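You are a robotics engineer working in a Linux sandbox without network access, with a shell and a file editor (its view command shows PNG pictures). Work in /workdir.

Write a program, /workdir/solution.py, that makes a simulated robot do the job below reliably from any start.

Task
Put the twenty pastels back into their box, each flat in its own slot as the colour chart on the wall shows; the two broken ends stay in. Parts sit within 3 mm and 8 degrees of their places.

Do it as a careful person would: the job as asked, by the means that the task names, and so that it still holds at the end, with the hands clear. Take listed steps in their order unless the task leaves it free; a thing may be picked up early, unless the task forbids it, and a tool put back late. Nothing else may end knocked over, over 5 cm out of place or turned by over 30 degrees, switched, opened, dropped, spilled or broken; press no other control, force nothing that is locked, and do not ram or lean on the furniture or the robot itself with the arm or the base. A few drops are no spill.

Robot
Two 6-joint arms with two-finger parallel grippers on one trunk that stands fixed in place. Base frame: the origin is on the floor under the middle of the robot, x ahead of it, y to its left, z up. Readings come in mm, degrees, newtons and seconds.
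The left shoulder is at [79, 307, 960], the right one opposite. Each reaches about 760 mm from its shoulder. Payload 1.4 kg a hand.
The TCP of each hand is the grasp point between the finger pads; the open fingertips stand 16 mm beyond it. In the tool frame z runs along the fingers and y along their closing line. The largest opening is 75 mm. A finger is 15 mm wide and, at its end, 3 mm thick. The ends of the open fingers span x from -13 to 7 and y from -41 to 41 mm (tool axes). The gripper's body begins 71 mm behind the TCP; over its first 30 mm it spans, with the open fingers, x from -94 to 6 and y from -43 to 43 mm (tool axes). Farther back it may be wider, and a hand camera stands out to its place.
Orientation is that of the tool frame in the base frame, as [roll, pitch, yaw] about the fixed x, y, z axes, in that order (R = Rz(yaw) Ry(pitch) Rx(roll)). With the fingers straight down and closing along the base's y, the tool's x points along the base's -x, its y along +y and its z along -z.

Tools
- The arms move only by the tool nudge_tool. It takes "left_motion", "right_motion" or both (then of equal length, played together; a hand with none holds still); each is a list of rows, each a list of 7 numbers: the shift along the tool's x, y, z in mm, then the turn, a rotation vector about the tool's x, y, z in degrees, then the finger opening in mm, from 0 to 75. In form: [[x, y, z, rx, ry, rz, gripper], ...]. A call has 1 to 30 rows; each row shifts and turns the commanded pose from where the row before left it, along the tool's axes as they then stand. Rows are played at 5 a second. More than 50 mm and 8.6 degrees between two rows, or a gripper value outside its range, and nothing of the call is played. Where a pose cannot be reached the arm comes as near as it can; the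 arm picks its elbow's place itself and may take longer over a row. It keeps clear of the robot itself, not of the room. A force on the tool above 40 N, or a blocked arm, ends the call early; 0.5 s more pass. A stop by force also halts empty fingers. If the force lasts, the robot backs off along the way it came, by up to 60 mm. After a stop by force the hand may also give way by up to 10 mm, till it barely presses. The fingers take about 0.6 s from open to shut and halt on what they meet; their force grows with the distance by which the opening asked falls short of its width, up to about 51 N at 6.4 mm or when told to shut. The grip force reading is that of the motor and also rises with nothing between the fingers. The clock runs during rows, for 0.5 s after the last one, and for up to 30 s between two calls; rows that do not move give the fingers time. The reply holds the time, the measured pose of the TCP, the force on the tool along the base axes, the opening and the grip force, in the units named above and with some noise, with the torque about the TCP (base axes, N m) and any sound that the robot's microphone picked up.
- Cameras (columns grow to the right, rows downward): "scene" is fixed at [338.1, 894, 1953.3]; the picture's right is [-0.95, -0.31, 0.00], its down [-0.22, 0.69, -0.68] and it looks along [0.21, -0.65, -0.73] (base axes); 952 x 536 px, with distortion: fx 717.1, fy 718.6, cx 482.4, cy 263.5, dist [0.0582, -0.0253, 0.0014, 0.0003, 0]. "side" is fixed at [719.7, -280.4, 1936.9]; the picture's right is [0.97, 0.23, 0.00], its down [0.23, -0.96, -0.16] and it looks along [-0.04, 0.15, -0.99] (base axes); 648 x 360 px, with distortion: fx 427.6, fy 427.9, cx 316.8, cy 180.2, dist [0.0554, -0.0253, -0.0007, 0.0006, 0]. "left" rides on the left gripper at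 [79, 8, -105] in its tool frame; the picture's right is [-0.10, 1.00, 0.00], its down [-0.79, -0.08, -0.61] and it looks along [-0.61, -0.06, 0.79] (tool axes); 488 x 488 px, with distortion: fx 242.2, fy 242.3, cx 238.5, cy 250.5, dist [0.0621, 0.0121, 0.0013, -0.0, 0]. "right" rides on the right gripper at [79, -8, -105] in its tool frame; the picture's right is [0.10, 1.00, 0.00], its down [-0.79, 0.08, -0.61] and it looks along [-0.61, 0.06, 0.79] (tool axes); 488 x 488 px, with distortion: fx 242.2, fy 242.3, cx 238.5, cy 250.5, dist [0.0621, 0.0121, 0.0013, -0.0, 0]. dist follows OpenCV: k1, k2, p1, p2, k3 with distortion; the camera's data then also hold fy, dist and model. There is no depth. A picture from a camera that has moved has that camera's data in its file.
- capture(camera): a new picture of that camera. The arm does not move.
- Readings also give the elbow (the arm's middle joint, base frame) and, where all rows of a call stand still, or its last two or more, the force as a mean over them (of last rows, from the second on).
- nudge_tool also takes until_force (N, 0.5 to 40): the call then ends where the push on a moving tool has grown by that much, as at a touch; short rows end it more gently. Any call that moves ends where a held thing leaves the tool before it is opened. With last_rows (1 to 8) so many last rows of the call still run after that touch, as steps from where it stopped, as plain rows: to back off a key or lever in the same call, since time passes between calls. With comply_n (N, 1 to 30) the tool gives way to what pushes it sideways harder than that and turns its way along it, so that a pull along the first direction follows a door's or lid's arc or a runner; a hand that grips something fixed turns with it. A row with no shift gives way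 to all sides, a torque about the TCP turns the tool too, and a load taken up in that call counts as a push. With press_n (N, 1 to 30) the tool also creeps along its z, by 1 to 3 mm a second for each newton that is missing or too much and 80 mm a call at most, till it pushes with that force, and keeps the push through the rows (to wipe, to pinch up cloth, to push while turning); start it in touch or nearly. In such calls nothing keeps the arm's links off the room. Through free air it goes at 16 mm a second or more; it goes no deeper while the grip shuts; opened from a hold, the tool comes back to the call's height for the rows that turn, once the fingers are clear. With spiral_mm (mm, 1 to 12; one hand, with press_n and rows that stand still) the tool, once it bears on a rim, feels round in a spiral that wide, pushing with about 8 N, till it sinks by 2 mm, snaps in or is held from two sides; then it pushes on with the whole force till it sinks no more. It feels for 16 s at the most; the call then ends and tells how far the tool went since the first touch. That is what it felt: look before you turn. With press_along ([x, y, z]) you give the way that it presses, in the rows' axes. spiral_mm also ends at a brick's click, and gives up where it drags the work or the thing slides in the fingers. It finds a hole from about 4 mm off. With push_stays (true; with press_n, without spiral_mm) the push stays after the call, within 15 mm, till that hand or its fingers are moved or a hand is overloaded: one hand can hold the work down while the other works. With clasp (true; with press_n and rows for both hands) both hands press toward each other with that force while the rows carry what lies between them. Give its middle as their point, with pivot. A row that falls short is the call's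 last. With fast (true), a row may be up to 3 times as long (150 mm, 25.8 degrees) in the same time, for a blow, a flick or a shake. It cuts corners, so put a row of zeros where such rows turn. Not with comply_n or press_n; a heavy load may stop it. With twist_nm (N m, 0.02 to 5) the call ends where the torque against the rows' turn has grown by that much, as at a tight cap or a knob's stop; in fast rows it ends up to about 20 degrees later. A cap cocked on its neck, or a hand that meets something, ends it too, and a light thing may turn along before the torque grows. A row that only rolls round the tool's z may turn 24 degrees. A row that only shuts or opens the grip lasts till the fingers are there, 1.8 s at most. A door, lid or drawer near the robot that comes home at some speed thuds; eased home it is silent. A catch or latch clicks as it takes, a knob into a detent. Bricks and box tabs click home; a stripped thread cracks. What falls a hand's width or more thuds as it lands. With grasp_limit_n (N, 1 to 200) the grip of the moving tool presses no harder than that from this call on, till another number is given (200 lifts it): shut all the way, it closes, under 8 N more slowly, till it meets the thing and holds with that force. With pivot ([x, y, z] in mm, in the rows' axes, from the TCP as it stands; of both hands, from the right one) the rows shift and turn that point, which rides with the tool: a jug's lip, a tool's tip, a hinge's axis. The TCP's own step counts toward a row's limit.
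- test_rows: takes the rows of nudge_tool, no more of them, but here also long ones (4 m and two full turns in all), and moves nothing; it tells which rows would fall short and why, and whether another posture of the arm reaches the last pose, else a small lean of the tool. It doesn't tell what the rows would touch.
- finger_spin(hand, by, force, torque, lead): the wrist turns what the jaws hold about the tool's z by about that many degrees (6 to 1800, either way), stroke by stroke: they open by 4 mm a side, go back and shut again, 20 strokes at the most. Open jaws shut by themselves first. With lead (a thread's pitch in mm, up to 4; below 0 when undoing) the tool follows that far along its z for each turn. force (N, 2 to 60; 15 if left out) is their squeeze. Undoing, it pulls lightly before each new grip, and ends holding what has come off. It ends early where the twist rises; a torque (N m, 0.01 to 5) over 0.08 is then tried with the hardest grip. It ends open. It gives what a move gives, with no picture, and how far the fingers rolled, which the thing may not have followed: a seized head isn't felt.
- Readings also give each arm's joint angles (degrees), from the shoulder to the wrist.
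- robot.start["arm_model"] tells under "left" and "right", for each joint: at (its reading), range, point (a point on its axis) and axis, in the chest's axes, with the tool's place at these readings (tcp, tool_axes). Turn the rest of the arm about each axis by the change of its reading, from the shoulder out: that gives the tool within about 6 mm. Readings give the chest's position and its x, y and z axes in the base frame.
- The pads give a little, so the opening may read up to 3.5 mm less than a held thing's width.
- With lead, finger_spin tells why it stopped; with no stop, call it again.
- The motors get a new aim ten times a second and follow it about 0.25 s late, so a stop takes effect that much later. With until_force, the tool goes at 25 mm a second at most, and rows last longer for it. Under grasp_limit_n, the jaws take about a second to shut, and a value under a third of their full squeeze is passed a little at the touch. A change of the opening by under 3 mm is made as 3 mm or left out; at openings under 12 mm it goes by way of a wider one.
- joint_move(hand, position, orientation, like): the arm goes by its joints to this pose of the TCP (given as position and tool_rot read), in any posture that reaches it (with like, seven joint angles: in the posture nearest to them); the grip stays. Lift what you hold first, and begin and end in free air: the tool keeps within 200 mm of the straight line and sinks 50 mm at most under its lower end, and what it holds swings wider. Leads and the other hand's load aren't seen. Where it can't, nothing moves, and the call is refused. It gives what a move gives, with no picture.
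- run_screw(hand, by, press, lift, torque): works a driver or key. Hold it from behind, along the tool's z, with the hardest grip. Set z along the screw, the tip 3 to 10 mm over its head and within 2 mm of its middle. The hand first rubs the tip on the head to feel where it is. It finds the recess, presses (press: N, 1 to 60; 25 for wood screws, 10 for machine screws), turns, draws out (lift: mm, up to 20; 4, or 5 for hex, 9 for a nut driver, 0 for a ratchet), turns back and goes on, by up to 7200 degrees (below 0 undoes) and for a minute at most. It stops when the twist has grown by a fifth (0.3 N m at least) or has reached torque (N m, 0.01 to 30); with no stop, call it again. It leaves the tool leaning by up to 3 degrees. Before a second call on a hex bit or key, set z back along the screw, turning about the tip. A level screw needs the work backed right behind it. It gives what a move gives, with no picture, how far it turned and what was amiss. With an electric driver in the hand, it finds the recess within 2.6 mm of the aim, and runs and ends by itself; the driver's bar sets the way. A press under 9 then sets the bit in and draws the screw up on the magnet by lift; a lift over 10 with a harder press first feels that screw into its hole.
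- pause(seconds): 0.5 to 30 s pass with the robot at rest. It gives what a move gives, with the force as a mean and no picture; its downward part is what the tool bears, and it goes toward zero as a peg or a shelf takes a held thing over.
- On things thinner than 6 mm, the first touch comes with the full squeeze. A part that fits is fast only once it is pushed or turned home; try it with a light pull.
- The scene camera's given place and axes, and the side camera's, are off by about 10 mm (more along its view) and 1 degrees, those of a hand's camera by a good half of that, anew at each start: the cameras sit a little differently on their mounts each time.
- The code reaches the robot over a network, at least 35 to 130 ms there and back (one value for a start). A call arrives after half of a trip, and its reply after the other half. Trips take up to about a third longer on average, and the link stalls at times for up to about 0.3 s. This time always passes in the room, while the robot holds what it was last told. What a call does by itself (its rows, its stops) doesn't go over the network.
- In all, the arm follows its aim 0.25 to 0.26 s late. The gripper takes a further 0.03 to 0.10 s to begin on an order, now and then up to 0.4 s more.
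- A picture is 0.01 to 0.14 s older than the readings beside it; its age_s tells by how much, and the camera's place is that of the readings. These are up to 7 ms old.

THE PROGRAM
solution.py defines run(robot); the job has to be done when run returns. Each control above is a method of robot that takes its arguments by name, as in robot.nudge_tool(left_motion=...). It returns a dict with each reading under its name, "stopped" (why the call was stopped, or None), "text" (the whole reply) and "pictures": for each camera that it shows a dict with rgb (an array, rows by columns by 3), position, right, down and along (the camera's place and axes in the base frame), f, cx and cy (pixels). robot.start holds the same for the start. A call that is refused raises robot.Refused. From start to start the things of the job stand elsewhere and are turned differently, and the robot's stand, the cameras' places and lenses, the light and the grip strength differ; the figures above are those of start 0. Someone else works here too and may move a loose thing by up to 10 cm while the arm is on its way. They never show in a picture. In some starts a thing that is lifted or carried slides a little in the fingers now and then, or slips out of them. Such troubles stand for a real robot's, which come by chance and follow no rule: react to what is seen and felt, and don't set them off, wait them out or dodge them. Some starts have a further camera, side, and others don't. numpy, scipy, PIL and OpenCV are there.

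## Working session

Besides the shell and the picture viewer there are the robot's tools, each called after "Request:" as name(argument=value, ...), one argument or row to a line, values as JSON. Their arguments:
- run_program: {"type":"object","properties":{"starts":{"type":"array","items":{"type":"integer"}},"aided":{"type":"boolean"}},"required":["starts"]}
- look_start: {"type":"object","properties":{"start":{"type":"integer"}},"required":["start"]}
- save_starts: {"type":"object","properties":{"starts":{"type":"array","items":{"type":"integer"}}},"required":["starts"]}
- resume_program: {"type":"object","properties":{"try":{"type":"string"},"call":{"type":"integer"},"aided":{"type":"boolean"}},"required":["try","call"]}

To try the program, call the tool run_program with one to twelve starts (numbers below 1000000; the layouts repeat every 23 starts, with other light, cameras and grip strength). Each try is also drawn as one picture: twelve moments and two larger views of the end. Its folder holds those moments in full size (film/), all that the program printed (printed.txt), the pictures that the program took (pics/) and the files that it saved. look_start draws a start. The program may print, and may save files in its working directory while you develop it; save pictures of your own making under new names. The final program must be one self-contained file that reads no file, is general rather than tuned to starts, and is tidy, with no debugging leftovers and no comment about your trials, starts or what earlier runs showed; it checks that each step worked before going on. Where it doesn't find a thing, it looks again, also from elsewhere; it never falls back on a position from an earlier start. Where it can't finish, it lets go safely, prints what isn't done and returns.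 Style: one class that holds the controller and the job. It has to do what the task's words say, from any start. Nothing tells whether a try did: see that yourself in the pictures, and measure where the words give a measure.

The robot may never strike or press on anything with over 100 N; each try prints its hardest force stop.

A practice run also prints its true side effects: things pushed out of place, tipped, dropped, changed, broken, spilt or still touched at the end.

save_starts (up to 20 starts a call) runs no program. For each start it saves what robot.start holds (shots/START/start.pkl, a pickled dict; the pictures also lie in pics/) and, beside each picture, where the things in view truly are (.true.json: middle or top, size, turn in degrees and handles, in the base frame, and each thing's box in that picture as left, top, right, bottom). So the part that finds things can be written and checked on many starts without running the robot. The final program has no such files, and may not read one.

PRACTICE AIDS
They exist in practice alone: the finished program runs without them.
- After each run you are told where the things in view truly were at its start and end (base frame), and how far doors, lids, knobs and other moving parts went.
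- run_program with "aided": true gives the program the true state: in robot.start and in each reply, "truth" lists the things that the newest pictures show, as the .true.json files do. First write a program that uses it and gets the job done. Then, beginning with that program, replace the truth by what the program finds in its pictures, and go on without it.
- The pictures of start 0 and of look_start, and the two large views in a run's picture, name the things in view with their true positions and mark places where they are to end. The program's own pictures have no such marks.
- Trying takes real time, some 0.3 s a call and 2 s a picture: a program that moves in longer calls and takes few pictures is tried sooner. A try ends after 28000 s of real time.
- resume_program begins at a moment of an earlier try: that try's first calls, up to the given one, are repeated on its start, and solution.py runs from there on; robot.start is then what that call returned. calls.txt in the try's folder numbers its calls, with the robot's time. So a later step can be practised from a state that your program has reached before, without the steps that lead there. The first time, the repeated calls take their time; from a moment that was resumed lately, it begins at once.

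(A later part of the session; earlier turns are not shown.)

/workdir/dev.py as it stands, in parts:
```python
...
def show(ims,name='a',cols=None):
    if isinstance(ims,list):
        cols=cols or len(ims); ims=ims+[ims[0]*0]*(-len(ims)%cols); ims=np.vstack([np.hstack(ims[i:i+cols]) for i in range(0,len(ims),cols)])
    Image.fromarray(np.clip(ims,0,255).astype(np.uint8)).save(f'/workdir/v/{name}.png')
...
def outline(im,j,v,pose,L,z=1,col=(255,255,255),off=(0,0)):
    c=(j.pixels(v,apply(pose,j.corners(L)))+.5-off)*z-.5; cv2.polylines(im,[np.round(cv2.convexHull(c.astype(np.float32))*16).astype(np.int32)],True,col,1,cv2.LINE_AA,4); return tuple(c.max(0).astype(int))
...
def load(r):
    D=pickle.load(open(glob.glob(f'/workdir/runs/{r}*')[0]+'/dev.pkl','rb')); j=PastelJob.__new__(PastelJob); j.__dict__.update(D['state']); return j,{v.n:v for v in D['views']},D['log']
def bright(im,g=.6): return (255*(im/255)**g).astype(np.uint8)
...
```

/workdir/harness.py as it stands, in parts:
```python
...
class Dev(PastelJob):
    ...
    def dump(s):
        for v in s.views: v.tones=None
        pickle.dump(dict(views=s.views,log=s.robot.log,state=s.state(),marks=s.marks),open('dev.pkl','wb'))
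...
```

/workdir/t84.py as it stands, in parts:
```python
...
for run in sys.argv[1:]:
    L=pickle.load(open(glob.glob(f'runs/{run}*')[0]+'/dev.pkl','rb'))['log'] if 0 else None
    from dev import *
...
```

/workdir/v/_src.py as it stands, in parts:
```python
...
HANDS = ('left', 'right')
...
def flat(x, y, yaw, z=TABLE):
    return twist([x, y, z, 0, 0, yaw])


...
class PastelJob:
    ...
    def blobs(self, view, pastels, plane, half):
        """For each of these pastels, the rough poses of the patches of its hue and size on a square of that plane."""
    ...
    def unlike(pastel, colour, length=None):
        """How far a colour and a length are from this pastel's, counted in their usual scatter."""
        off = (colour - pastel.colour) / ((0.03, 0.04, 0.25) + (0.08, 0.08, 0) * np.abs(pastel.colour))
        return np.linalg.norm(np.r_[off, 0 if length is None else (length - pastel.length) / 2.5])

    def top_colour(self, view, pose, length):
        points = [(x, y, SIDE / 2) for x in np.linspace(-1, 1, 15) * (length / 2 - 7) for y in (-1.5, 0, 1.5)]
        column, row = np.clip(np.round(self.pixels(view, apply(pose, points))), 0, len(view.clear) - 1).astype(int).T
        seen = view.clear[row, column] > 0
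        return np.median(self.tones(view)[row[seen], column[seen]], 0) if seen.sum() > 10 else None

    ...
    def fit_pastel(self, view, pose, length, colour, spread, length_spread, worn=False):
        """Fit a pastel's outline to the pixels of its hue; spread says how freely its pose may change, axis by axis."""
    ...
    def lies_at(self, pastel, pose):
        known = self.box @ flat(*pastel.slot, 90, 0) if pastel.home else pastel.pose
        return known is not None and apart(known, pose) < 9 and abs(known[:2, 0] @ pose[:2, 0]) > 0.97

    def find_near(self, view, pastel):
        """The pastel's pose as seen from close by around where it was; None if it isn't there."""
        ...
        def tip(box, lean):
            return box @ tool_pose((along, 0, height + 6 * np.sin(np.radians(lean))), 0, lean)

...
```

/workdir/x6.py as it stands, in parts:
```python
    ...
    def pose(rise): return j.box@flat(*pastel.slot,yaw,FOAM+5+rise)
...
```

```bash
cd /workdir; cat x11.py; cat t70.py t94.py
```

```text
LIMIT=420
def experiment(j):
    for a in j.arms: j.jump(a,a.q)
    arm=j.arms[1]
    def rows(*o,z=0,**k):
        r=j.robot.nudge_tool(right_motion=[[0,0,z*(-1)**i,0,0,0,x] for i,x in enumerate(o)],**k); j.note(arm,r); arm.opening=o[-1]
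        if r.get('heard'): raise Mishap('broke')
        return f"{arm.grip:.0f}"
    P=[p for p in j.pastels if p.pose is not None and max(j.grasp_ease(p.pose,Record(arm=arm,turn=t,lean=0,roll=0)) for t in (0,180))>2]
    P.sort(key=lambda p:-j.loose_room(apply(p.pose,[(0,y,0) for y in(-40,-20,20,40)]),p,[j.box]).min()); ps=iter(P)
    def new():
        while True:
            p=next(ps); g=Record(arm=arm,turn=0,lean=0,roll=0)
            if j.grasp_ease(p.pose,g)<2: g.turn=180
            try: j.approach(p,g); break
            except Mishap: pass
        goal=j.grasp_pose(p.pose,g); j.settle(arm,goal); j.play(arm,[arm.q]*2); print('new',p.name)
    def series(name,steps,N):
        out=[]
        for i in range(N):
            try:
                a=[]
                for o,k in steps:
                    t=j.robot.last['time_s']; rows(*o,**k); a.append(f"{arm.width}" if arm.grip<2 else f"{arm.grip:.0f}({j.robot.last['time_s']-t:.1f})")
                out.append('>'.join(a))
            except Mishap:
                out.append('>'.join(a)+'BROKE'); rows(26); j.jump(arm,arm.q); j.rise(arm,60); new()
        print(name,*out)
    new(); Z=dict(z=-3); z=dict(z=.5)
    pre=[([30],{})]
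    series('fast',pre+[([6.8],dict(fast=True,z=-3))],2); series('fast',pre+[([6.8]*2,dict(fast=True,z=-3))],2)
    series('comply',pre+[([6.8]*2,dict(comply_n=20))],3)
    series('twist',pre+[([6.8]*2,dict(twist_nm=3,z=-3))],3)
    res={}
    for i in range(60):
        try:
            rows((55,62,70,75)[i%4]); rows(30); w=arm.width; c=(w-7.25)%1+7.25; m=(.35,.45,.25)[i%3]; o=round(2*(c+m)-8 if c+m<8 else min(c+m,8.45),2)
            res.setdefault(w,[]).append(f'{o}:{rows(o)}/{arm.width}')
        except Mishap:
            print('BROKE',w,o); rows(26); j.jump(arm,arm.q); j.rise(arm,60); new()
    for w in sorted(res): print(w,*sorted(res[w]))
    series('until',pre+[([6.8]*4,dict(until_force=30,z=-3))],3)
    series('press',pre+[([6.8]*2,dict(press_n=1))],3)
import re,sys,glob
for d in sorted(glob.glob('runs/%s*'%sys.argv[1])):
    if not glob.glob(d+'/printed.txt'): continue
    L=open(d+'/printed.txt').read().split('\n'); print('==',d)
    cur=''; g=''; rows=[]
    for l in L:
        m=re.match(r'\[(\d+) \d+s\] +(.*)',l)
        if not m:
            if l.strip('. '): rows.append((1,cur)); cur=''; rows.append((1,l[:170]))
            continue
        n,t=m.groups()
        T=re.search(r'T z=(-?\d+) tilt=(\S+)',t); T=f'{int(T[1])-760}/{float(T[2]):.0f}' if T else '?'
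        if t.startswith('grip'): a=t.split(); g+=f' g{float(a[3]):.0f}' if a[1]=='6.70' else f' G{float(a[1]):.1f}:{a[2]}/{float(a[3]):.0f}'
        elif t.startswith('INSERT'):
            rows.append((0,cur)); a=t.split(); cur=f'{n:>4} {" ".join(a[1:-3])[:9]:9} {a[-3][0]}{a[-2]:>3}{g}'; g=''
        elif t.startswith('dip') : 
            o=re.search(r'off \[(.*?)\]',t)[1].split(); last=f' d({float(o[0]):.1f},{float(o[1]):.1f},{float(o[2]):.1f}) {T}'; cur+='.'
        elif t.startswith('press'):
            mid=re.search(r'mid (\S+)',t)[1]; cur+=last+f' P{float(mid):.1f} {T}'
        elif t.startswith('shove from'): cur+=' S'
        elif t.startswith('STATE'):
            a=re.search(r'(flat|raised|askew|empty) (\S+) (\S+)',t); cur+=f' |{a[1][0].upper()}{float(a[2]):.1f},{float(a[3]):.1f} {T}'
        elif t.startswith('PAT'):
            h=re.search(r'(\d+\.\d+) \d',t)[1]; cur+=f' pat{float(h):.1f}'
        elif t.startswith(('MISHAP','HEARD','box from','pushed','box off')): rows.append((1,cur)); cur=''; rows.append((1,f'{n:>4} {g} {t[:120]}')); g=''
        elif t.startswith('FERRY'): g=''
    rows.append((0,cur))
    for k,(f,r) in enumerate(rows):
        good=re.fullmatch(r'[^|G]*\|R[^|]* S pat\S+ \|F\S+ (11/0|\?)',r) and r.count('P')==1
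        if r and (len(sys.argv)<3 or not good): print(r)
    print('calls',n,'inserts',sum('INSERT' in l for l in L))
from dev import *
import collections
for run in sys.argv[1:]:
    j,V,L=load(run); del V; W={}; O={}; C=collections.defaultdict(list)
    for n,name,k,r in L:
        for h in HANDS:
            rows=k.get(h+'_motion')
            if rows:
                o=rows[-1][6]
                if h in O and O[h]>o+2 and 3<o<9 and 'grasp_limit_n' not in k:
                    C[h[0],round(o,1),O[h] if O[h]==round(O[h]) else round(O[h],1),W[h]].append(f"{r[h+'_gripper_force']:.0f}"+('!' if r.get('heard') else '')+(f"w{r[h+'_gripper_width']}" if r[h+'_gripper_force']<3 else ''))
                O[h]=o
            if h+'_gripper_width' in r: W[h]=r[h+'_gripper_width']
    print(run,' ; '.join(f"{k[0]} {k[2]}({k[3]})>{k[1]}: {' '.join(v)}" for k,v in sorted(C.items()) if k[1]<7 or len(sys.argv)>9))
```

```bash
cd /workdir && ls runs | tr '\n' ' ' && cat > t97.py <<'E'
from dev import *
import collections
out=[]
for d in sorted(glob.glob('runs/0[123]*')):
    if not os.path.exists(d+'/dev.pkl'): continue
    try: L=pickle.load(open(d+'/dev.pkl','rb'))['log']
    except Exception as e: print(d,e); continue
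    W={};O={};G={}
    for n,name,k,r in L:
        for h in HANDS:
            rows=k.get(h+'_motion')
            if rows:
                o=rows[-1][6]; f=r[h+'_gripper_force']; b='crash' in str(r.get('heard'))
                if h in O and O[h]>o+2 and o<9: out.append((d[5:],n,h,'close',o,W[h],f,r[h+'_gripper_width'],b,k.get('grasp_limit_n')))
                elif h in O and O[h]==o and G[h]>3 and o>1: out.append((d[5:],n,h,'hold',o,W[h],G[h],f,b,None))
                elif b: out.append((d[5:],n,h,'other',o,W.get(h),G.get(h),f,b,None))
                O[h]=o
            if h+'_gripper_width' in r: W[h]=r[h+'_gripper_width']; G[h]=r[h+'_gripper_force']
    del L
pickle.dump(out,open('grips.pkl','wb'))
for o in out:
    if o[8]: print(o)
C=collections.defaultdict(list)
for o in out:
    if o[3]=='close' and o[4]>3 and o[9] is None and (o[6]>3 or o[8]): C[round(o[4]*2.5)/2.5].append(o)
for k in sorted(C):
    f=np.array([o[6] for o in C[k] if not o[8]]); print(k,len(C[k]),'broke',sum(o[8] for o in C[k]),'low',(f<24).sum(),np.percentile(f[f<24],[0,50,100]) if (f<24).any() else '','high',(f>=24).sum(),np.percentile(f[f>=24],[0,50,100]) if (f>=24).any() else '')
E
python3 t97.py
```

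```text
003_start17 004_start17 005_start0 005_start35 006_start0 006_start35 007_start101 007_start102 007_start103 007_start104 007_start105 007_start106 007_start107 007_start108 008_start109 008_start110 008_start111 009_start109 009_start110 010_start109 011_start109 012_start109 013_start109 014_start109 015_start112 015_start113 015_start114 015_start115 015_start116 015_start117 016_start114 017_start114 018_start114 019_start114 020_start118 020_start119 020_start120 020_start121 020_start122 020_start123 021_start122 022_start122 023_start122 024_start122 025_start122 026_start124 026_start125 026_start126 026_start127 026_start128 027_start122 028_start122 029_start124 030_start124 031_start124 032_start124 033_start124 034_start124 ('015_start116', 133, 'left', 'close', 0.0, 29.6, 0.1, 4.3, True, 20.0)
('016_start114', 282, 'left', 'other', 0.0, 9.2, 14.1, 42.3, True, None)
('016_start114', 416, 'left', 'other', 0.0, 9.1, 17.3, 0.0, True, None)
('020_start119', 575, 'right', 'close', 7.2, 21.0, 0.0, 7.7, True, None)
('020_start119', 839, 'left', 'hold', 7.2, 9.0, 35.6, 0.1, True, None)
('020_start122', 207, 'right', 'close', 7.2, 21.0, 0.1, 7.5, True, None)
('020_start122', 502, 'right', 'close', 7.2, 21.0, 0.2, 7.7, True, None)
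('020_start122', 594, 'right', 'close', 7.2, 21.0, 0.1, 7.8, True, None)
('022_start122', 243, 'right', 'close', 8.6, 25.4, 0.1, 8.0, True, None)
('023_start122', 323, 'right', 'hold', 6.0, 9.1, 44.7, 0.0, True, None)
('026_start124', 272, 'right', 'other', 13.8, 8.8, 34.1, 0.0, True, None)
('026_start126', 129, 'left', 'close', 6.7, 30.4, 0.1, 5.4, True, None)
('026_start126', 464, 'left', 'close', 6.7, 30.8, 0.1, 7.2, True, None)
('026_start127', 412, 'right', 'close', 6.7, 30.0, 0.0, 2.8, True, None)
('026_start128', 118, 'right', 'other', 13.8, 8.8, 35.2, 0.0, True, None)
('027_start122', 231, 'right', 'close', 8.8, 25.8, 0.1, 8.0, True, None)
('027_start122', 243, 'right', 'close', 8.8, 25.6, 0.0, 8.0, True, None)
('027_start122', 255, 'right', 'close', 8.8, 25.6, 0.1, 8.0, True, None)
('027_start122', 268, 'right', 'close', 8.8, 25.6, 52.3, 9.0, True, None)
('027_start122', 280, 'right', 'close', 8.8, 25.6, 53.4, 9.0, True, None)
('027_start122', 343, 'right', 'hold', 8.8, 9.1, 28.8, 53.0, True, None)
('027_start122', 355, 'right', 'close', 8.8, 16.3, 53.2, 8.8, True, None)
('027_start122', 365, 'right', 'close', 8.8, 15.7, 53.1, 9.0, True, None)
('027_start122', 378, 'right', 'close', 8.8, 15.7, 53.0, 9.0, True, None)
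('027_start122', 391, 'right', 'close', 8.8, 15.7, 52.6, 9.1, True, None)
('027_start122', 456, 'right', 'close', 8.8, 12.6, 53.2, 9.0, True, None)
('027_start122', 468, 'right', 'close', 8.8, 12.6, 53.1, 9.0, True, None)
('027_start122', 480, 'right', 'close', 8.8, 12.6, 52.6, 9.0, True, None)
('028_start122', 374, 'right', 'other', 26, 9.1, 44.3, 0.0, True, None)
('030_start124', 209, 'right', 'other', 30, 9.0, 33.5, 0.0, True, None)
('031_start124', 351, 'right', 'close', 0, 30.2, 0.0, 0.0, True, 10)
('033_start124', 316, 'right', 'close', 7.4, 30.2, 0.0, 7.7, True, None)
5.6 11 broke 0 low 0  high 11 [ 33.30  34.50  37.10]
6.0 18 broke 0 low 1 [ 23.30  23.30  23.30] high 17 [ 25.10  26.30  44.70]
6.4 47 broke 0 low 0  high 47 [ 24.90  33.30  35.50]
6.8 307 broke 3 low 102 [ 15.00  18.00  22.90] high 202 [ 25.00  33.85  37.90]
7.2 306 broke 5 low 86 [  7.10  15.15  21.30] high 215 [ 25.70  32.40  36.90]
7.6 42 broke 0 low 6 [  8.30  14.70  18.20] high 36 [ 30.90  31.80  34.50]
8.0 84 broke 0 low 33 [  7.40  11.30  19.20] high 51 [ 29.40  31.40  32.80]
8.4 94 broke 0 low 55 [  6.90   8.00  11.70] high 39 [ 28.70  30.00  32.70]
8.8 30 broke 13 low 16 [  6.30   8.35   9.80] high 1 [ 28.80  28.80  28.80]
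```

```bash
cd /workdir && grep -v '^\.\.\.' runs/034_start124/printed.txt | cut -c1-220 | head -50; python3 - <<'E'
import pickle,collections,numpy as np
out=pickle.load(open('grips.pkl','rb'))
C=collections.defaultdict(list)
for o in out:
    if o[3]=='close' and 7.7<=o[4]<=8.5 and o[9] is None and o[6]>3: C[o[0][:]+o[2][0],].append(f"{o[5]}>{o[4]}:{o[6]:.0f}")
for k,v in C.items():
    if len(v)<50: print(k,' '.join(sorted(v,key=lambda s:(round(float(s.split('>')[0])%1,1),s))))
E
```

```text
new sky blue
fast 30.4>33(1.4) 30.1>26(1.4)
fast 30.2>34(1.0) 30.1>35(1.1)
comply 29.9>32(1.4) 29.9>35(1.2) 29.9>32(1.5)
twist 29.9>35(1.0) 29.9>31(1.1) 29.9>36(1.0)
29.5 7.7:33/8.8 7.7:33/8.8 7.9:11/9.4 7.9:12/9.4
29.7 7.9:10/9.4
29.9 8.15:0/7.6 8.15:10/9.4 8.15:10/9.4 8.15:8/9.4 8.25:10/9.4 8.25:8/9.4 8.25:9/9.4 8.35:10/9.4 8.35:10/9.4 8.35:8/9.4 8.35:9/9.4 8.35:9/9.4 8.35:9/9.4
30.1 8.35:0/8.3 8.35:0/8.3 8.35:30/8.8 8.35:31/8.8 8.35:31/8.8 8.35:31/8.8 8.35:8/9.5 8.45:0/7.9 8.45:0/7.9 8.45:0/7.9 8.45:0/8.3 8.45:0/8.3 8.45:30/8.8 8.45:31/8.8 8.45:7/9.5 8.45:7/9.5 8.45:7/9.5 8.45:8/9.5 8.45:8/9.5 
30.2 8.45:0/8.5 8.45:0/8.6 8.45:0/8.6 8.45:0/8.6 8.45:0/8.6 8.45:0/8.6 8.45:29/8.8 8.45:30/8.8 8.45:30/8.8 8.45:30/8.8 8.45:30/8.8 8.45:30/8.8 8.45:30/8.8
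30.4 7.3:0/6.8 7.3:33/8.8 7.5:34/8.8 7.5:34/8.8 7.7:0/6.8 7.7:13/9.2 7.7:34/8.8
30.6 7.9:11/9.4 7.9:11/9.4
until 30.2>6.5 30.4>7.0 30.1>5.9
press 29.9>5.8 29.9>7.7 29.7>7.4
('022_start122r',) 26.1>8.2:8 26.2>8.2:31 25.8>8.2:11
('023_start122r',) 13.1>8.2:8 13.1>8.2:8 26.1>8.2:7 26.1>8.2:8 26.2>8.2:31 13.4>8.2:29 13.4>8.2:29 13.4>8.2:30 25.4>8.2:30 25.4>8.2:30 13.8>8.2:11 13.8>8.2:11 25.8>8.2:12 25.8>8.2:12
('026_start124r',) 16.0>8.4:8 16.0>8.4:8 16.0>8.4:8 16.0>8.4:8 16.0>8.4:8 15.8>8.4:8
('026_start125l',) 15.8>8.3:8
('026_start125r',) 15.8>8.3:8 15.8>8.3:8
('026_start126r',) 15.4>7.800000000000001:13
('026_start126l',) 16.0>8.4:9
('026_start127r',) 16.0>8.3:8 16.0>8.3:8 16.0>8.3:8 16.0>8.3:8
('026_start128r',) 16.0>8.3:8
('026_start128l',) 16.0>8.3:7
('028_start122r',) 26.1>8.0:31 26.1>8.0:32 26.1>8.3:8 26.1>8.3:8 26.1>8.3:8 26.1>8.3:8 16.2>8.0:31 16.2>8.0:31 16.2>8.0:31 16.2>8.0:32 16.2>8.0:32 16.2>8.0:32 16.2>8.0:32 16.2>8.0:32 26.2>8.3:31 26.2>8.3:31 26.2>8.3:31 26.4>8.3:30
('029_start124r',) 30.1>8.1:31 30.1>8.3:31 30.1>8.3:31 30.1>8.45:31 30.2>8.3:30 30.4>8.45:29 30.4>8.45:30 29.5>7.8:32 29.7>8.1:11 29.9>8.1:10
('030_start124r',) 45.2>7.8:31 45.2>7.8:31 44.8>7.8:32 44.8>7.8:32
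('032_start124r',) 45.0>7.8:15 45.0>7.8:16 45.0>7.8:19 45.0>7.8:32 45.0>7.8:33 45.0>7.8:33 45.0>7.8:33 45.0>8.3:33 45.0>8.3:9 44.6>8.3:11 44.6>8.3:12 44.8>7.8:15 44.8>7.8:31 44.8>7.8:32 44.8>8.3:11
('034_start124r',) 30.1>8.35:30 30.1>8.35:31 30.1>8.35:31 30.1>8.35:31 30.1>8.35:8 30.1>8.45:30 30.1>8.45:31 30.1>8.45:7 30.1>8.45:7 30.1>8.45:7 30.1>8.45:8 30.1>8.45:8 30.1>8.45:8 30.2>8.45:29 30.2>8.45:30 30.2>8.45:30 30.2>8.45:30 30.2>8.45:30 30.2>8.45:30 30.2>8.45:30 30.4>7.7:13 30.4>7.7:34 29.5>7.7:33 29.5>7.7:33 29.5>7.9:11 29.5>7.9:12 30.6>7.9:11 30.6>7.9:11 29.7>7.9:10 29.9>8.15:10 29.9>8.15:10 29.9>8.15:8 29.9>8.25:10 29.9>8.25:8 29.9>8.25:9 29.9>8.35:10 29.9>8.35:10 29.9>8.35:8 29.9>8.35:9 29.9>8.35:9 29.9>8.35:9
```

```bash
cd /workdir && cat > t98.py <<'E'
from dev import *
import collections
C=collections.defaultdict(list)
for d in sorted(glob.glob('runs/026*')+glob.glob('runs/03[0-4]*')):
    L=pickle.load(open(d+'/dev.pkl','rb'))['log']; W={};O={};G={}
    for n,name,k,r in L:
        for h in HANDS:
            rows=k.get(h+'_motion')
            if rows:
                o=rows[-1][6]
                if h in O and o!=O[h] and 12<o<70 and len({x[6] for x in rows})==1 and r[h+'_gripper_force']<2 and G[h]<2: C[round(O[h]/5)*5,round(o/5)*5,len(rows)>1].append((W[h]%1,r[h+'_gripper_width']-o))
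                O[h]=o
            if h+'_gripper_width' in r: W[h]=r[h+'_gripper_width']; G[h]=r[h+'_gripper_force']
    del L
for k in sorted(C):
    if len(C[k])>3: print(k,len(C[k]),' '.join(f'{v:.1f}x{c}' for v,c in sorted(collections.Counter(round(x[1],1) for x in C[k]).items())))
E
python3 t98.py
```

```text
(5, 20, False) 19 -0.3x2 -0.2x1 -0.1x2 0.0x8 0.1x4 0.2x2
(5, 30, False) 15 -0.4x1 -0.3x5 -0.2x1 -0.1x3 0.0x2 0.1x1 0.2x1 0.4x1
(10, 15, False) 53 -0.4x1 -0.2x5 -0.1x4 0.0x28 0.1x15
(15, 30, True) 6 -0.1x2 0.0x2 0.2x2
(25, 30, True) 42 -0.3x2 -0.2x4 -0.1x4 0.0x13 0.1x8 0.2x5 0.4x6
(55, 30, False) 15 -0.5x1 -0.1x4 0.1x2 0.2x5 0.4x3
(60, 30, False) 15 -0.5x2 -0.3x1 -0.1x2 0.1x6 0.2x3 0.4x1
(70, 30, False) 15 -0.5x1 -0.1x3 0.1x6 0.2x3 0.4x2
(75, 30, False) 57 -0.5x5 -0.3x4 -0.1x7 0.1x18 0.2x8 0.4x11 0.6x4
(75, 30, True) 41 -0.4x5 -0.3x4 0.0x7 0.1x1 0.2x7 0.4x12 0.5x2 0.6x1 0.8x2
(75, 65, True) 5 -0.3x1 0.0x3 0.1x1
```

```bash
cd /workdir && python3 - <<'E'
from PIL import Image
import glob,json
print(glob.glob('shots/*')[:5], glob.glob('start0/pics/*'))
for f in ('scene','side'):
    print(Image.open(f'start0/pics/000_{f}.png').size)
E
grep -h "MISHAP" runs/026_*/printed.txt | sed 's/.*MISHAP //' | sort | uniq -c | sort -rn | head -30; for s in 126 127 125; do grep -n "not where it was" runs/026_start$s/printed.txt | cut -c1-90 | head -12; done
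```

```text
['shots/3', 'shots/8', 'shots/5', 'shots/17', 'shots/21'] ['start0/pics/000_scene.png', 'start0/pics/000_left.json', 'start0/pics/000_left.png', 'start0/pics/000_scene.json', 'start0/pics/000_right.png', 'start0/pics/000_side.json', 'start0/pics/000_right.json', 'start0/pics/000_side.png']
(952, 536)
(648, 360)
     11 the black pastel does not lie flat in its slot
     10 the fingers have missed the black pastel
     10 the dark green pastel does not lie flat in its slot
      8 the fingers have missed the dark brown pastel
      7 the navy blue pastel does not lie flat in its slot
      6 the white pastel does not lie flat in its slot
      6 the teal pastel is not where it was
      4 the right arm was stopped: stopped in row 1 (right hand): the held thing left the tool; the commanded pose is now the measured one
      4 the fingers have missed the navy blue pastel
      3 the umber pastel is not where it was
      3 the right arm was stopped: stopped in row 3 (right hand): the held thing left the tool; the commanded pose is now the measured one
      3 the red pastel is nowhere to be seen
      3 the red pastel is not where it was
      3 the navy blue pastel is not where it was
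      3 the left arm was stopped: stopped in row 1 (left hand): the held thing left the tool; the commanded pose is now the measured one
      2 the yellow pastel does not lie flat in its slot
      2 the sky blue pastel is not where it was
      2 the right arm was stopped: right hand out of reach, approached as far as the arm can
      2 the ochre pastel is not where it was
      2 the light orange pastel is nowhere to be seen
      2 the light orange pastel is not where it was
      2 the fingers have missed the white pastel
      2 the dark grey pastel does not lie flat in its slot
      2 the dark brown pastel does not lie flat in its slot
      1 the yellow pastel does not go into its slot
      1 the white pastel is not where it was
      1 the white pastel does not go into its slot
      1 the sienna pastel is not where it was
      1 the ochre pastel does not lie flat in its slot
      1 the light orange pastel does not lie flat in its slot
31:[171 277s] MISHAP the teal pastel is not where it was
33:[177 287s] MISHAP the teal pastel is not where it was
41:[280 461s] MISHAP the teal pastel is not where it was
42:[389 638s] MISHAP the teal pastel is not where it was
43:[458 758s] MISHAP the teal pastel is not where it was
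49:[471 775s] MISHAP the ochre pastel is not where it was
51:[477 781s] MISHAP the ochre pastel is not where it was
393:[1087 1698s] MISHAP the umber pastel is not where it was
394:[1098 1718s] MISHAP the umber pastel is not where it was
395:[1107 1728s] MISHAP the umber pastel is not where it was
549:[1444 2231s] MISHAP the teal pastel is not where it was
551:[1447 2237s] MISHAP the white pastel is not where it was
36:[193 308s] MISHAP the sienna pastel is not where it was
261:[625 954s] MISHAP the navy blue pastel is not where it was
263:[628 960s] MISHAP the sky blue pastel is not where it was
356:[833 1283s] MISHAP the dark green pastel is not where it was
439:[1010 1562s] MISHAP the navy blue pastel is not where it was
465:[1056 1631s] MISHAP the sky blue pastel is not where it was
571:[1259 1933s] MISHAP the navy blue pastel is not where it was
298:[668 1042s] MISHAP the light orange pastel is not where it was
299:[674 1048s] MISHAP the light orange pastel is not where it was
```

View /workdir/start0/pics/000_scene.png

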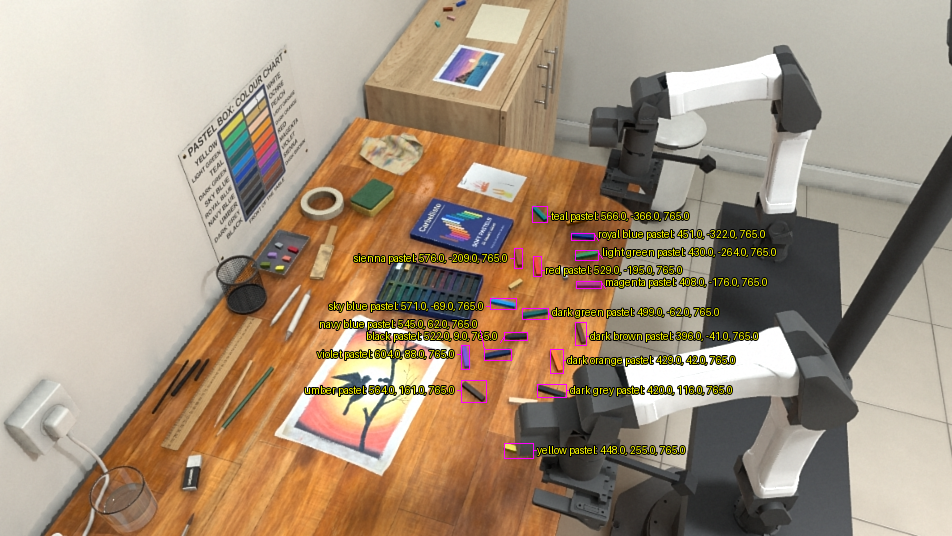

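```bash
cd /workdir && cat > t99.py <<'E'
from dev import *
import re
ims=[]
for run in sys.argv[1:]:
    d=glob.glob(f'runs/{run}*')[0]; D=pickle.load(open(d+'/dev.pkl','rb')); V={v.n:v for v in D['views']}; M=D['marks']
    for l in open(d+'/printed.txt'):
        m=re.match(r'\[(\d+) .*MISHAP the (.*) pastel is not where',l)
        if not m: continue
        n,name=int(m[1]),m[2]
        mk=[k for k in M if k<n]
        if not mk or name in('teal','red') and run[:3]=='026': continue
        j=PastelJob.__new__(PastelJob); j.__dict__.update(pickle.loads(M[max(mk)])); p=next(p for p in j.pastels if p.name==name); v=V[max(k for k in V if k<=n)]
        T=[t for t in v.truth or [] if t['name']==name+' pastel']
        print(run[-3:],n,name,'mark',max(mk),'pose',None if p.pose is None else p.pose[:3,3],'tip',v.tip[:3,3],'T',[(t['centre'],t['tilt']) for t in T])
        im=bright(v.rgb).copy()
        if p.pose is not None: outline(im,j,v,p.pose,p.length)
        cv2.putText(im,f'{n} {name}',(5,20),0,.7,(255,255,255),2); ims.append(cv2.resize(im,(300,300),interpolation=cv2.INTER_AREA))
    del D,V
show(ims[:15],cols=5)
E
python3 t99.py 026_start125 026_start126 026_start127 026_start128 026_start124
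```

```text
125 668 light orange mark 665 pose [464.47 -338.80 765.00] tip [461.32 -341.45 790.16] T []
125 674 light orange mark 668 pose None tip [455.22 -342.01 789.88] T []
126 471 ochre mark 465 pose None tip [518.47 207.21 791.35] T []
126 477 ochre mark 471 pose None tip [524.92 200.53 791.26] T []
126 1087 umber mark 1084 pose [295.28 177.41 765.00] tip [295.90 181.54 791.03] T [([442.0, -230.0, 765.0], 0)]
126 1098 umber mark 1087 pose None tip [442.83 -223.50 789.52] T [([442.0, -230.0, 765.0], 0)]
126 1107 umber mark 1098 pose None tip [442.43 -224.19 791.96] T [([442.0, -230.0, 765.0], 0)]
126 1447 white mark 1444 pose [600.32 540.74 765.00] tip [598.08 545.63 796.17] T []
127 193 sienna mark 190 pose [595.33 -474.92 765.00] tip [598.85 -474.08 812.66] T [([596.0, -476.0, 765.0], 0)]
127 625 navy blue mark 622 pose [552.06 -295.66 765.00] tip [553.63 -297.12 799.57] T [([554.0, -298.0, 765.0], 0)]
127 628 sky blue mark 625 pose [568.45 -17.55 765.00] tip [566.30 -18.11 787.08] T [([568.0, -24.0, 765.0], 0)]
127 833 dark green mark 830 pose [388.38 127.09 765.00] tip [387.88 124.21 785.23] T [([393.0, 126.0, 765.0], 0)]
127 1010 navy blue mark 1007 pose [551.93 -298.03 765.00] tip [550.91 -298.49 794.50] T [([554.0, -298.0, 765.0], 0)]
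127 1056 sky blue mark 1051 pose [573.53 -14.71 765.00] tip [570.99 -13.08 794.29] T [([568.0, -24.0, 765.0], 0)]
127 1259 navy blue mark 1256 pose [551.64 -296.19 765.00] tip [554.80 -296.76 804.96] T [([554.0, -298.0, 765.0], 0)]
```

View /workdir/v/a.png

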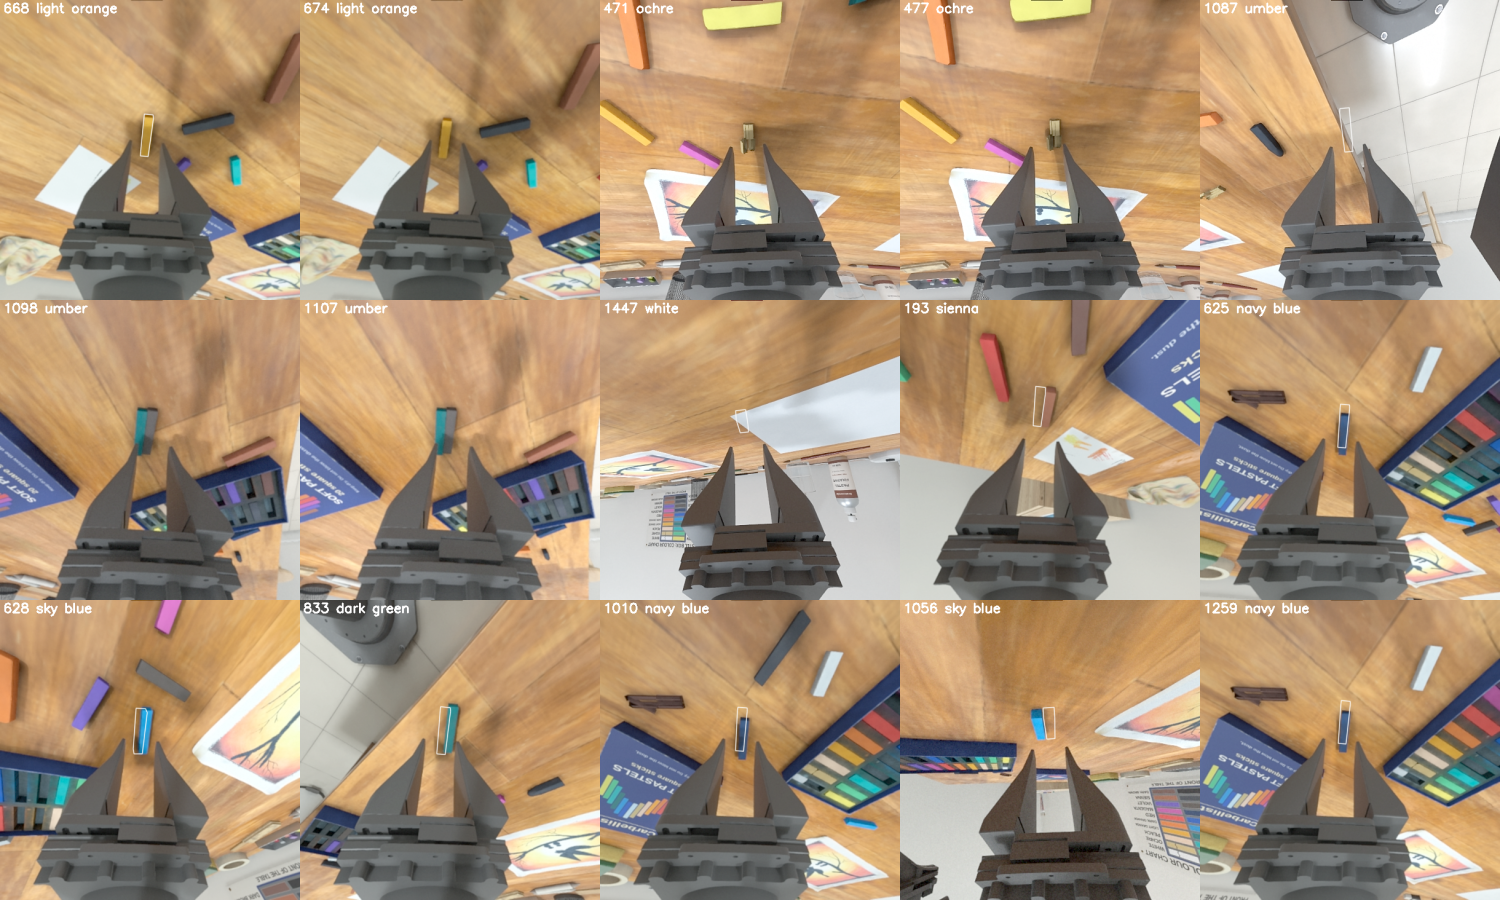

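```bash
cd /workdir && cat > t100.py <<'E'
from dev import *
cases={'026_start125':[(668,'light orange')],'026_start127':[(193,'sienna'),(625,'navy blue'),(628,'sky blue'),(833,'dark green'),(1010,'navy blue'),(1056,'sky blue'),(1259,'navy blue')]}
for run,cs in cases.items():
    D=pickle.load(open(f'runs/{run}/dev.pkl','rb')); V={v.n:v for v in D['views']}; M=D['marks']
    for n,name in cs:
        j=PastelJob.__new__(PastelJob); j.__dict__.update(pickle.loads(M[max(k for k in M if k<n)])); p=next(p for p in j.pastels if p.name==name); v=V[max(k for k in V if k<=n)]
        poses=[pose for _,pose in j.blobs(v,[p],flat(*p.pose[:2,3],0,p.pose[2,3]),70)]
        print(n,name,'blobs',len(poses),'nominal',p.colour,p.length,'result',j.find_near(v,p) is not None, 'fumbles',p.fumbles)
        for pose in poses+[p.pose]:
            c=j.top_colour(v,pose,p.length); s=j.fit_pastel(v,pose,p.length,c,(5,5,0,0,0,8),3)
            if s: c2=j.top_colour(v,s.pose,s.length); print('   c',c,'c2',c2,'len %.1f misfit %.2f unlike %.1f %.1f'%(s.length,s.misfit,j.unlike(p,c,s.length),j.unlike(p,c2,s.length)),s.change[[0,1,5]],[o.name for o in j.pastels if o is not p and j.lies_at(o,s.pose)])
E
python3 t100.py
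```

```text
668 light orange blobs 1 nominal [ -0.06   0.65   0.13] 52 result False fumbles 0
   c [  0.03   0.81  -0.52] c2 [  0.03   0.81  -0.52] len 51.5 misfit 0.14 unlike 4.2 4.1 [  2.76   1.01  -1.61] []
   c [  0.03   0.80  -0.52] c2 [  0.03   0.81  -0.52] len 51.6 misfit 0.14 unlike 4.1 4.1 [  0.31   0.11  -0.69] []
193 sienna blobs 1 nominal [  0.12  -0.29  -0.11] 49 result True fumbles 0
   c [  0.12  -0.30  -0.17] c2 [  0.13  -0.30  -0.17] len 51.1 misfit 0.03 unlike 0.9 0.9 [  2.57   1.67  -0.16] []
   c [ -0.02   0.03  -0.23] c2 [ -0.02   0.04  -0.18] len 44.5 misfit 0.39 unlike 6.3 6.5 [  0.88   1.99  -4.18] []
625 navy blue blobs 1 nominal [ -0.84  -1.04  -0.52] 51 result True fumbles 0
   c [ -0.87  -1.07  -0.73] c2 [ -0.87  -1.06  -0.73] len 51.1 misfit 0.01 unlike 0.9 0.9 [  1.90   0.30  -0.02] []
   c [ -0.87  -1.07  -0.74] c2 [ -0.87  -1.07  -0.73] len 51.3 misfit 0.01 unlike 1.0 0.9 [-10.52  -1.07   0.51] []
628 sky blue blobs 1 nominal [ -2.29  -1.03  -0.25] 52 result True fumbles 0
   c [ -2.32  -1.07  -0.37] c2 [ -2.39  -1.07  -0.38] len 52.9 misfit 0.01 unlike 0.7 0.9 [  0.12   1.43  -0.27] []
   c [ -1.73  -1.06  -0.49] c2 [ -2.39  -1.07  -0.38] len 53.8 misfit 0.01 unlike 2.9 1.0 [  0.40  -5.83   0.31] []
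833 dark green blobs 1 nominal [ -1.65  -0.61  -0.53] 53 result True fumbles 0
   c [ -1.63  -0.63  -0.51] c2 [ -1.67  -0.63  -0.52] len 53.2 misfit 0.01 unlike 0.3 0.3 [  0.65   1.56  -0.02] []
   c [ -0.02  -0.02  -0.27] c2 [ -0.03  -0.03  -0.20] len 36.2 misfit 0.78 unlike 13.8 13.8 [ -0.02   0.07  -0.41] []
1010 navy blue blobs 1 nominal [ -0.84  -1.04  -0.52] 51 result True fumbles 1
   c [ -0.87  -1.06  -0.78] c2 [ -0.88  -1.06  -0.80] len 51.6 misfit 0.01 unlike 1.1 1.2 [  1.98   0.32   0.01] []
   c [ -0.71  -1.02  -0.95] c2 [ -0.87  -1.06  -0.80] len 52.2 misfit 0.04 unlike 2.2 1.3 [-10.78  -3.51   0.74] []
1056 sky blue blobs 0 nominal [ -2.29  -1.03  -0.25] 52 result False fumbles 1
   c [  0.04  -0.00  -0.10] c2 [  0.05   0.01  -0.04] len 31.4 misfit 0.74 unlike 16.0 16.1 [ -0.94  -1.23  -2.12] []
1259 navy blue blobs 1 nominal [ -0.84  -1.04  -0.52] 51 result True fumbles 2
   c [ -0.86  -1.06  -0.70] c2 [ -0.86  -1.06  -0.71] len 51.6 misfit 0.01 unlike 0.8 0.9 [  1.74   0.30  -0.18] []
   c [ -0.87  -1.07  -0.69] c2 [ -0.86  -1.06  -0.71] len 52.1 misfit 0.04 unlike 0.9 0.9 [-10.97  -1.50   0.41] []
```

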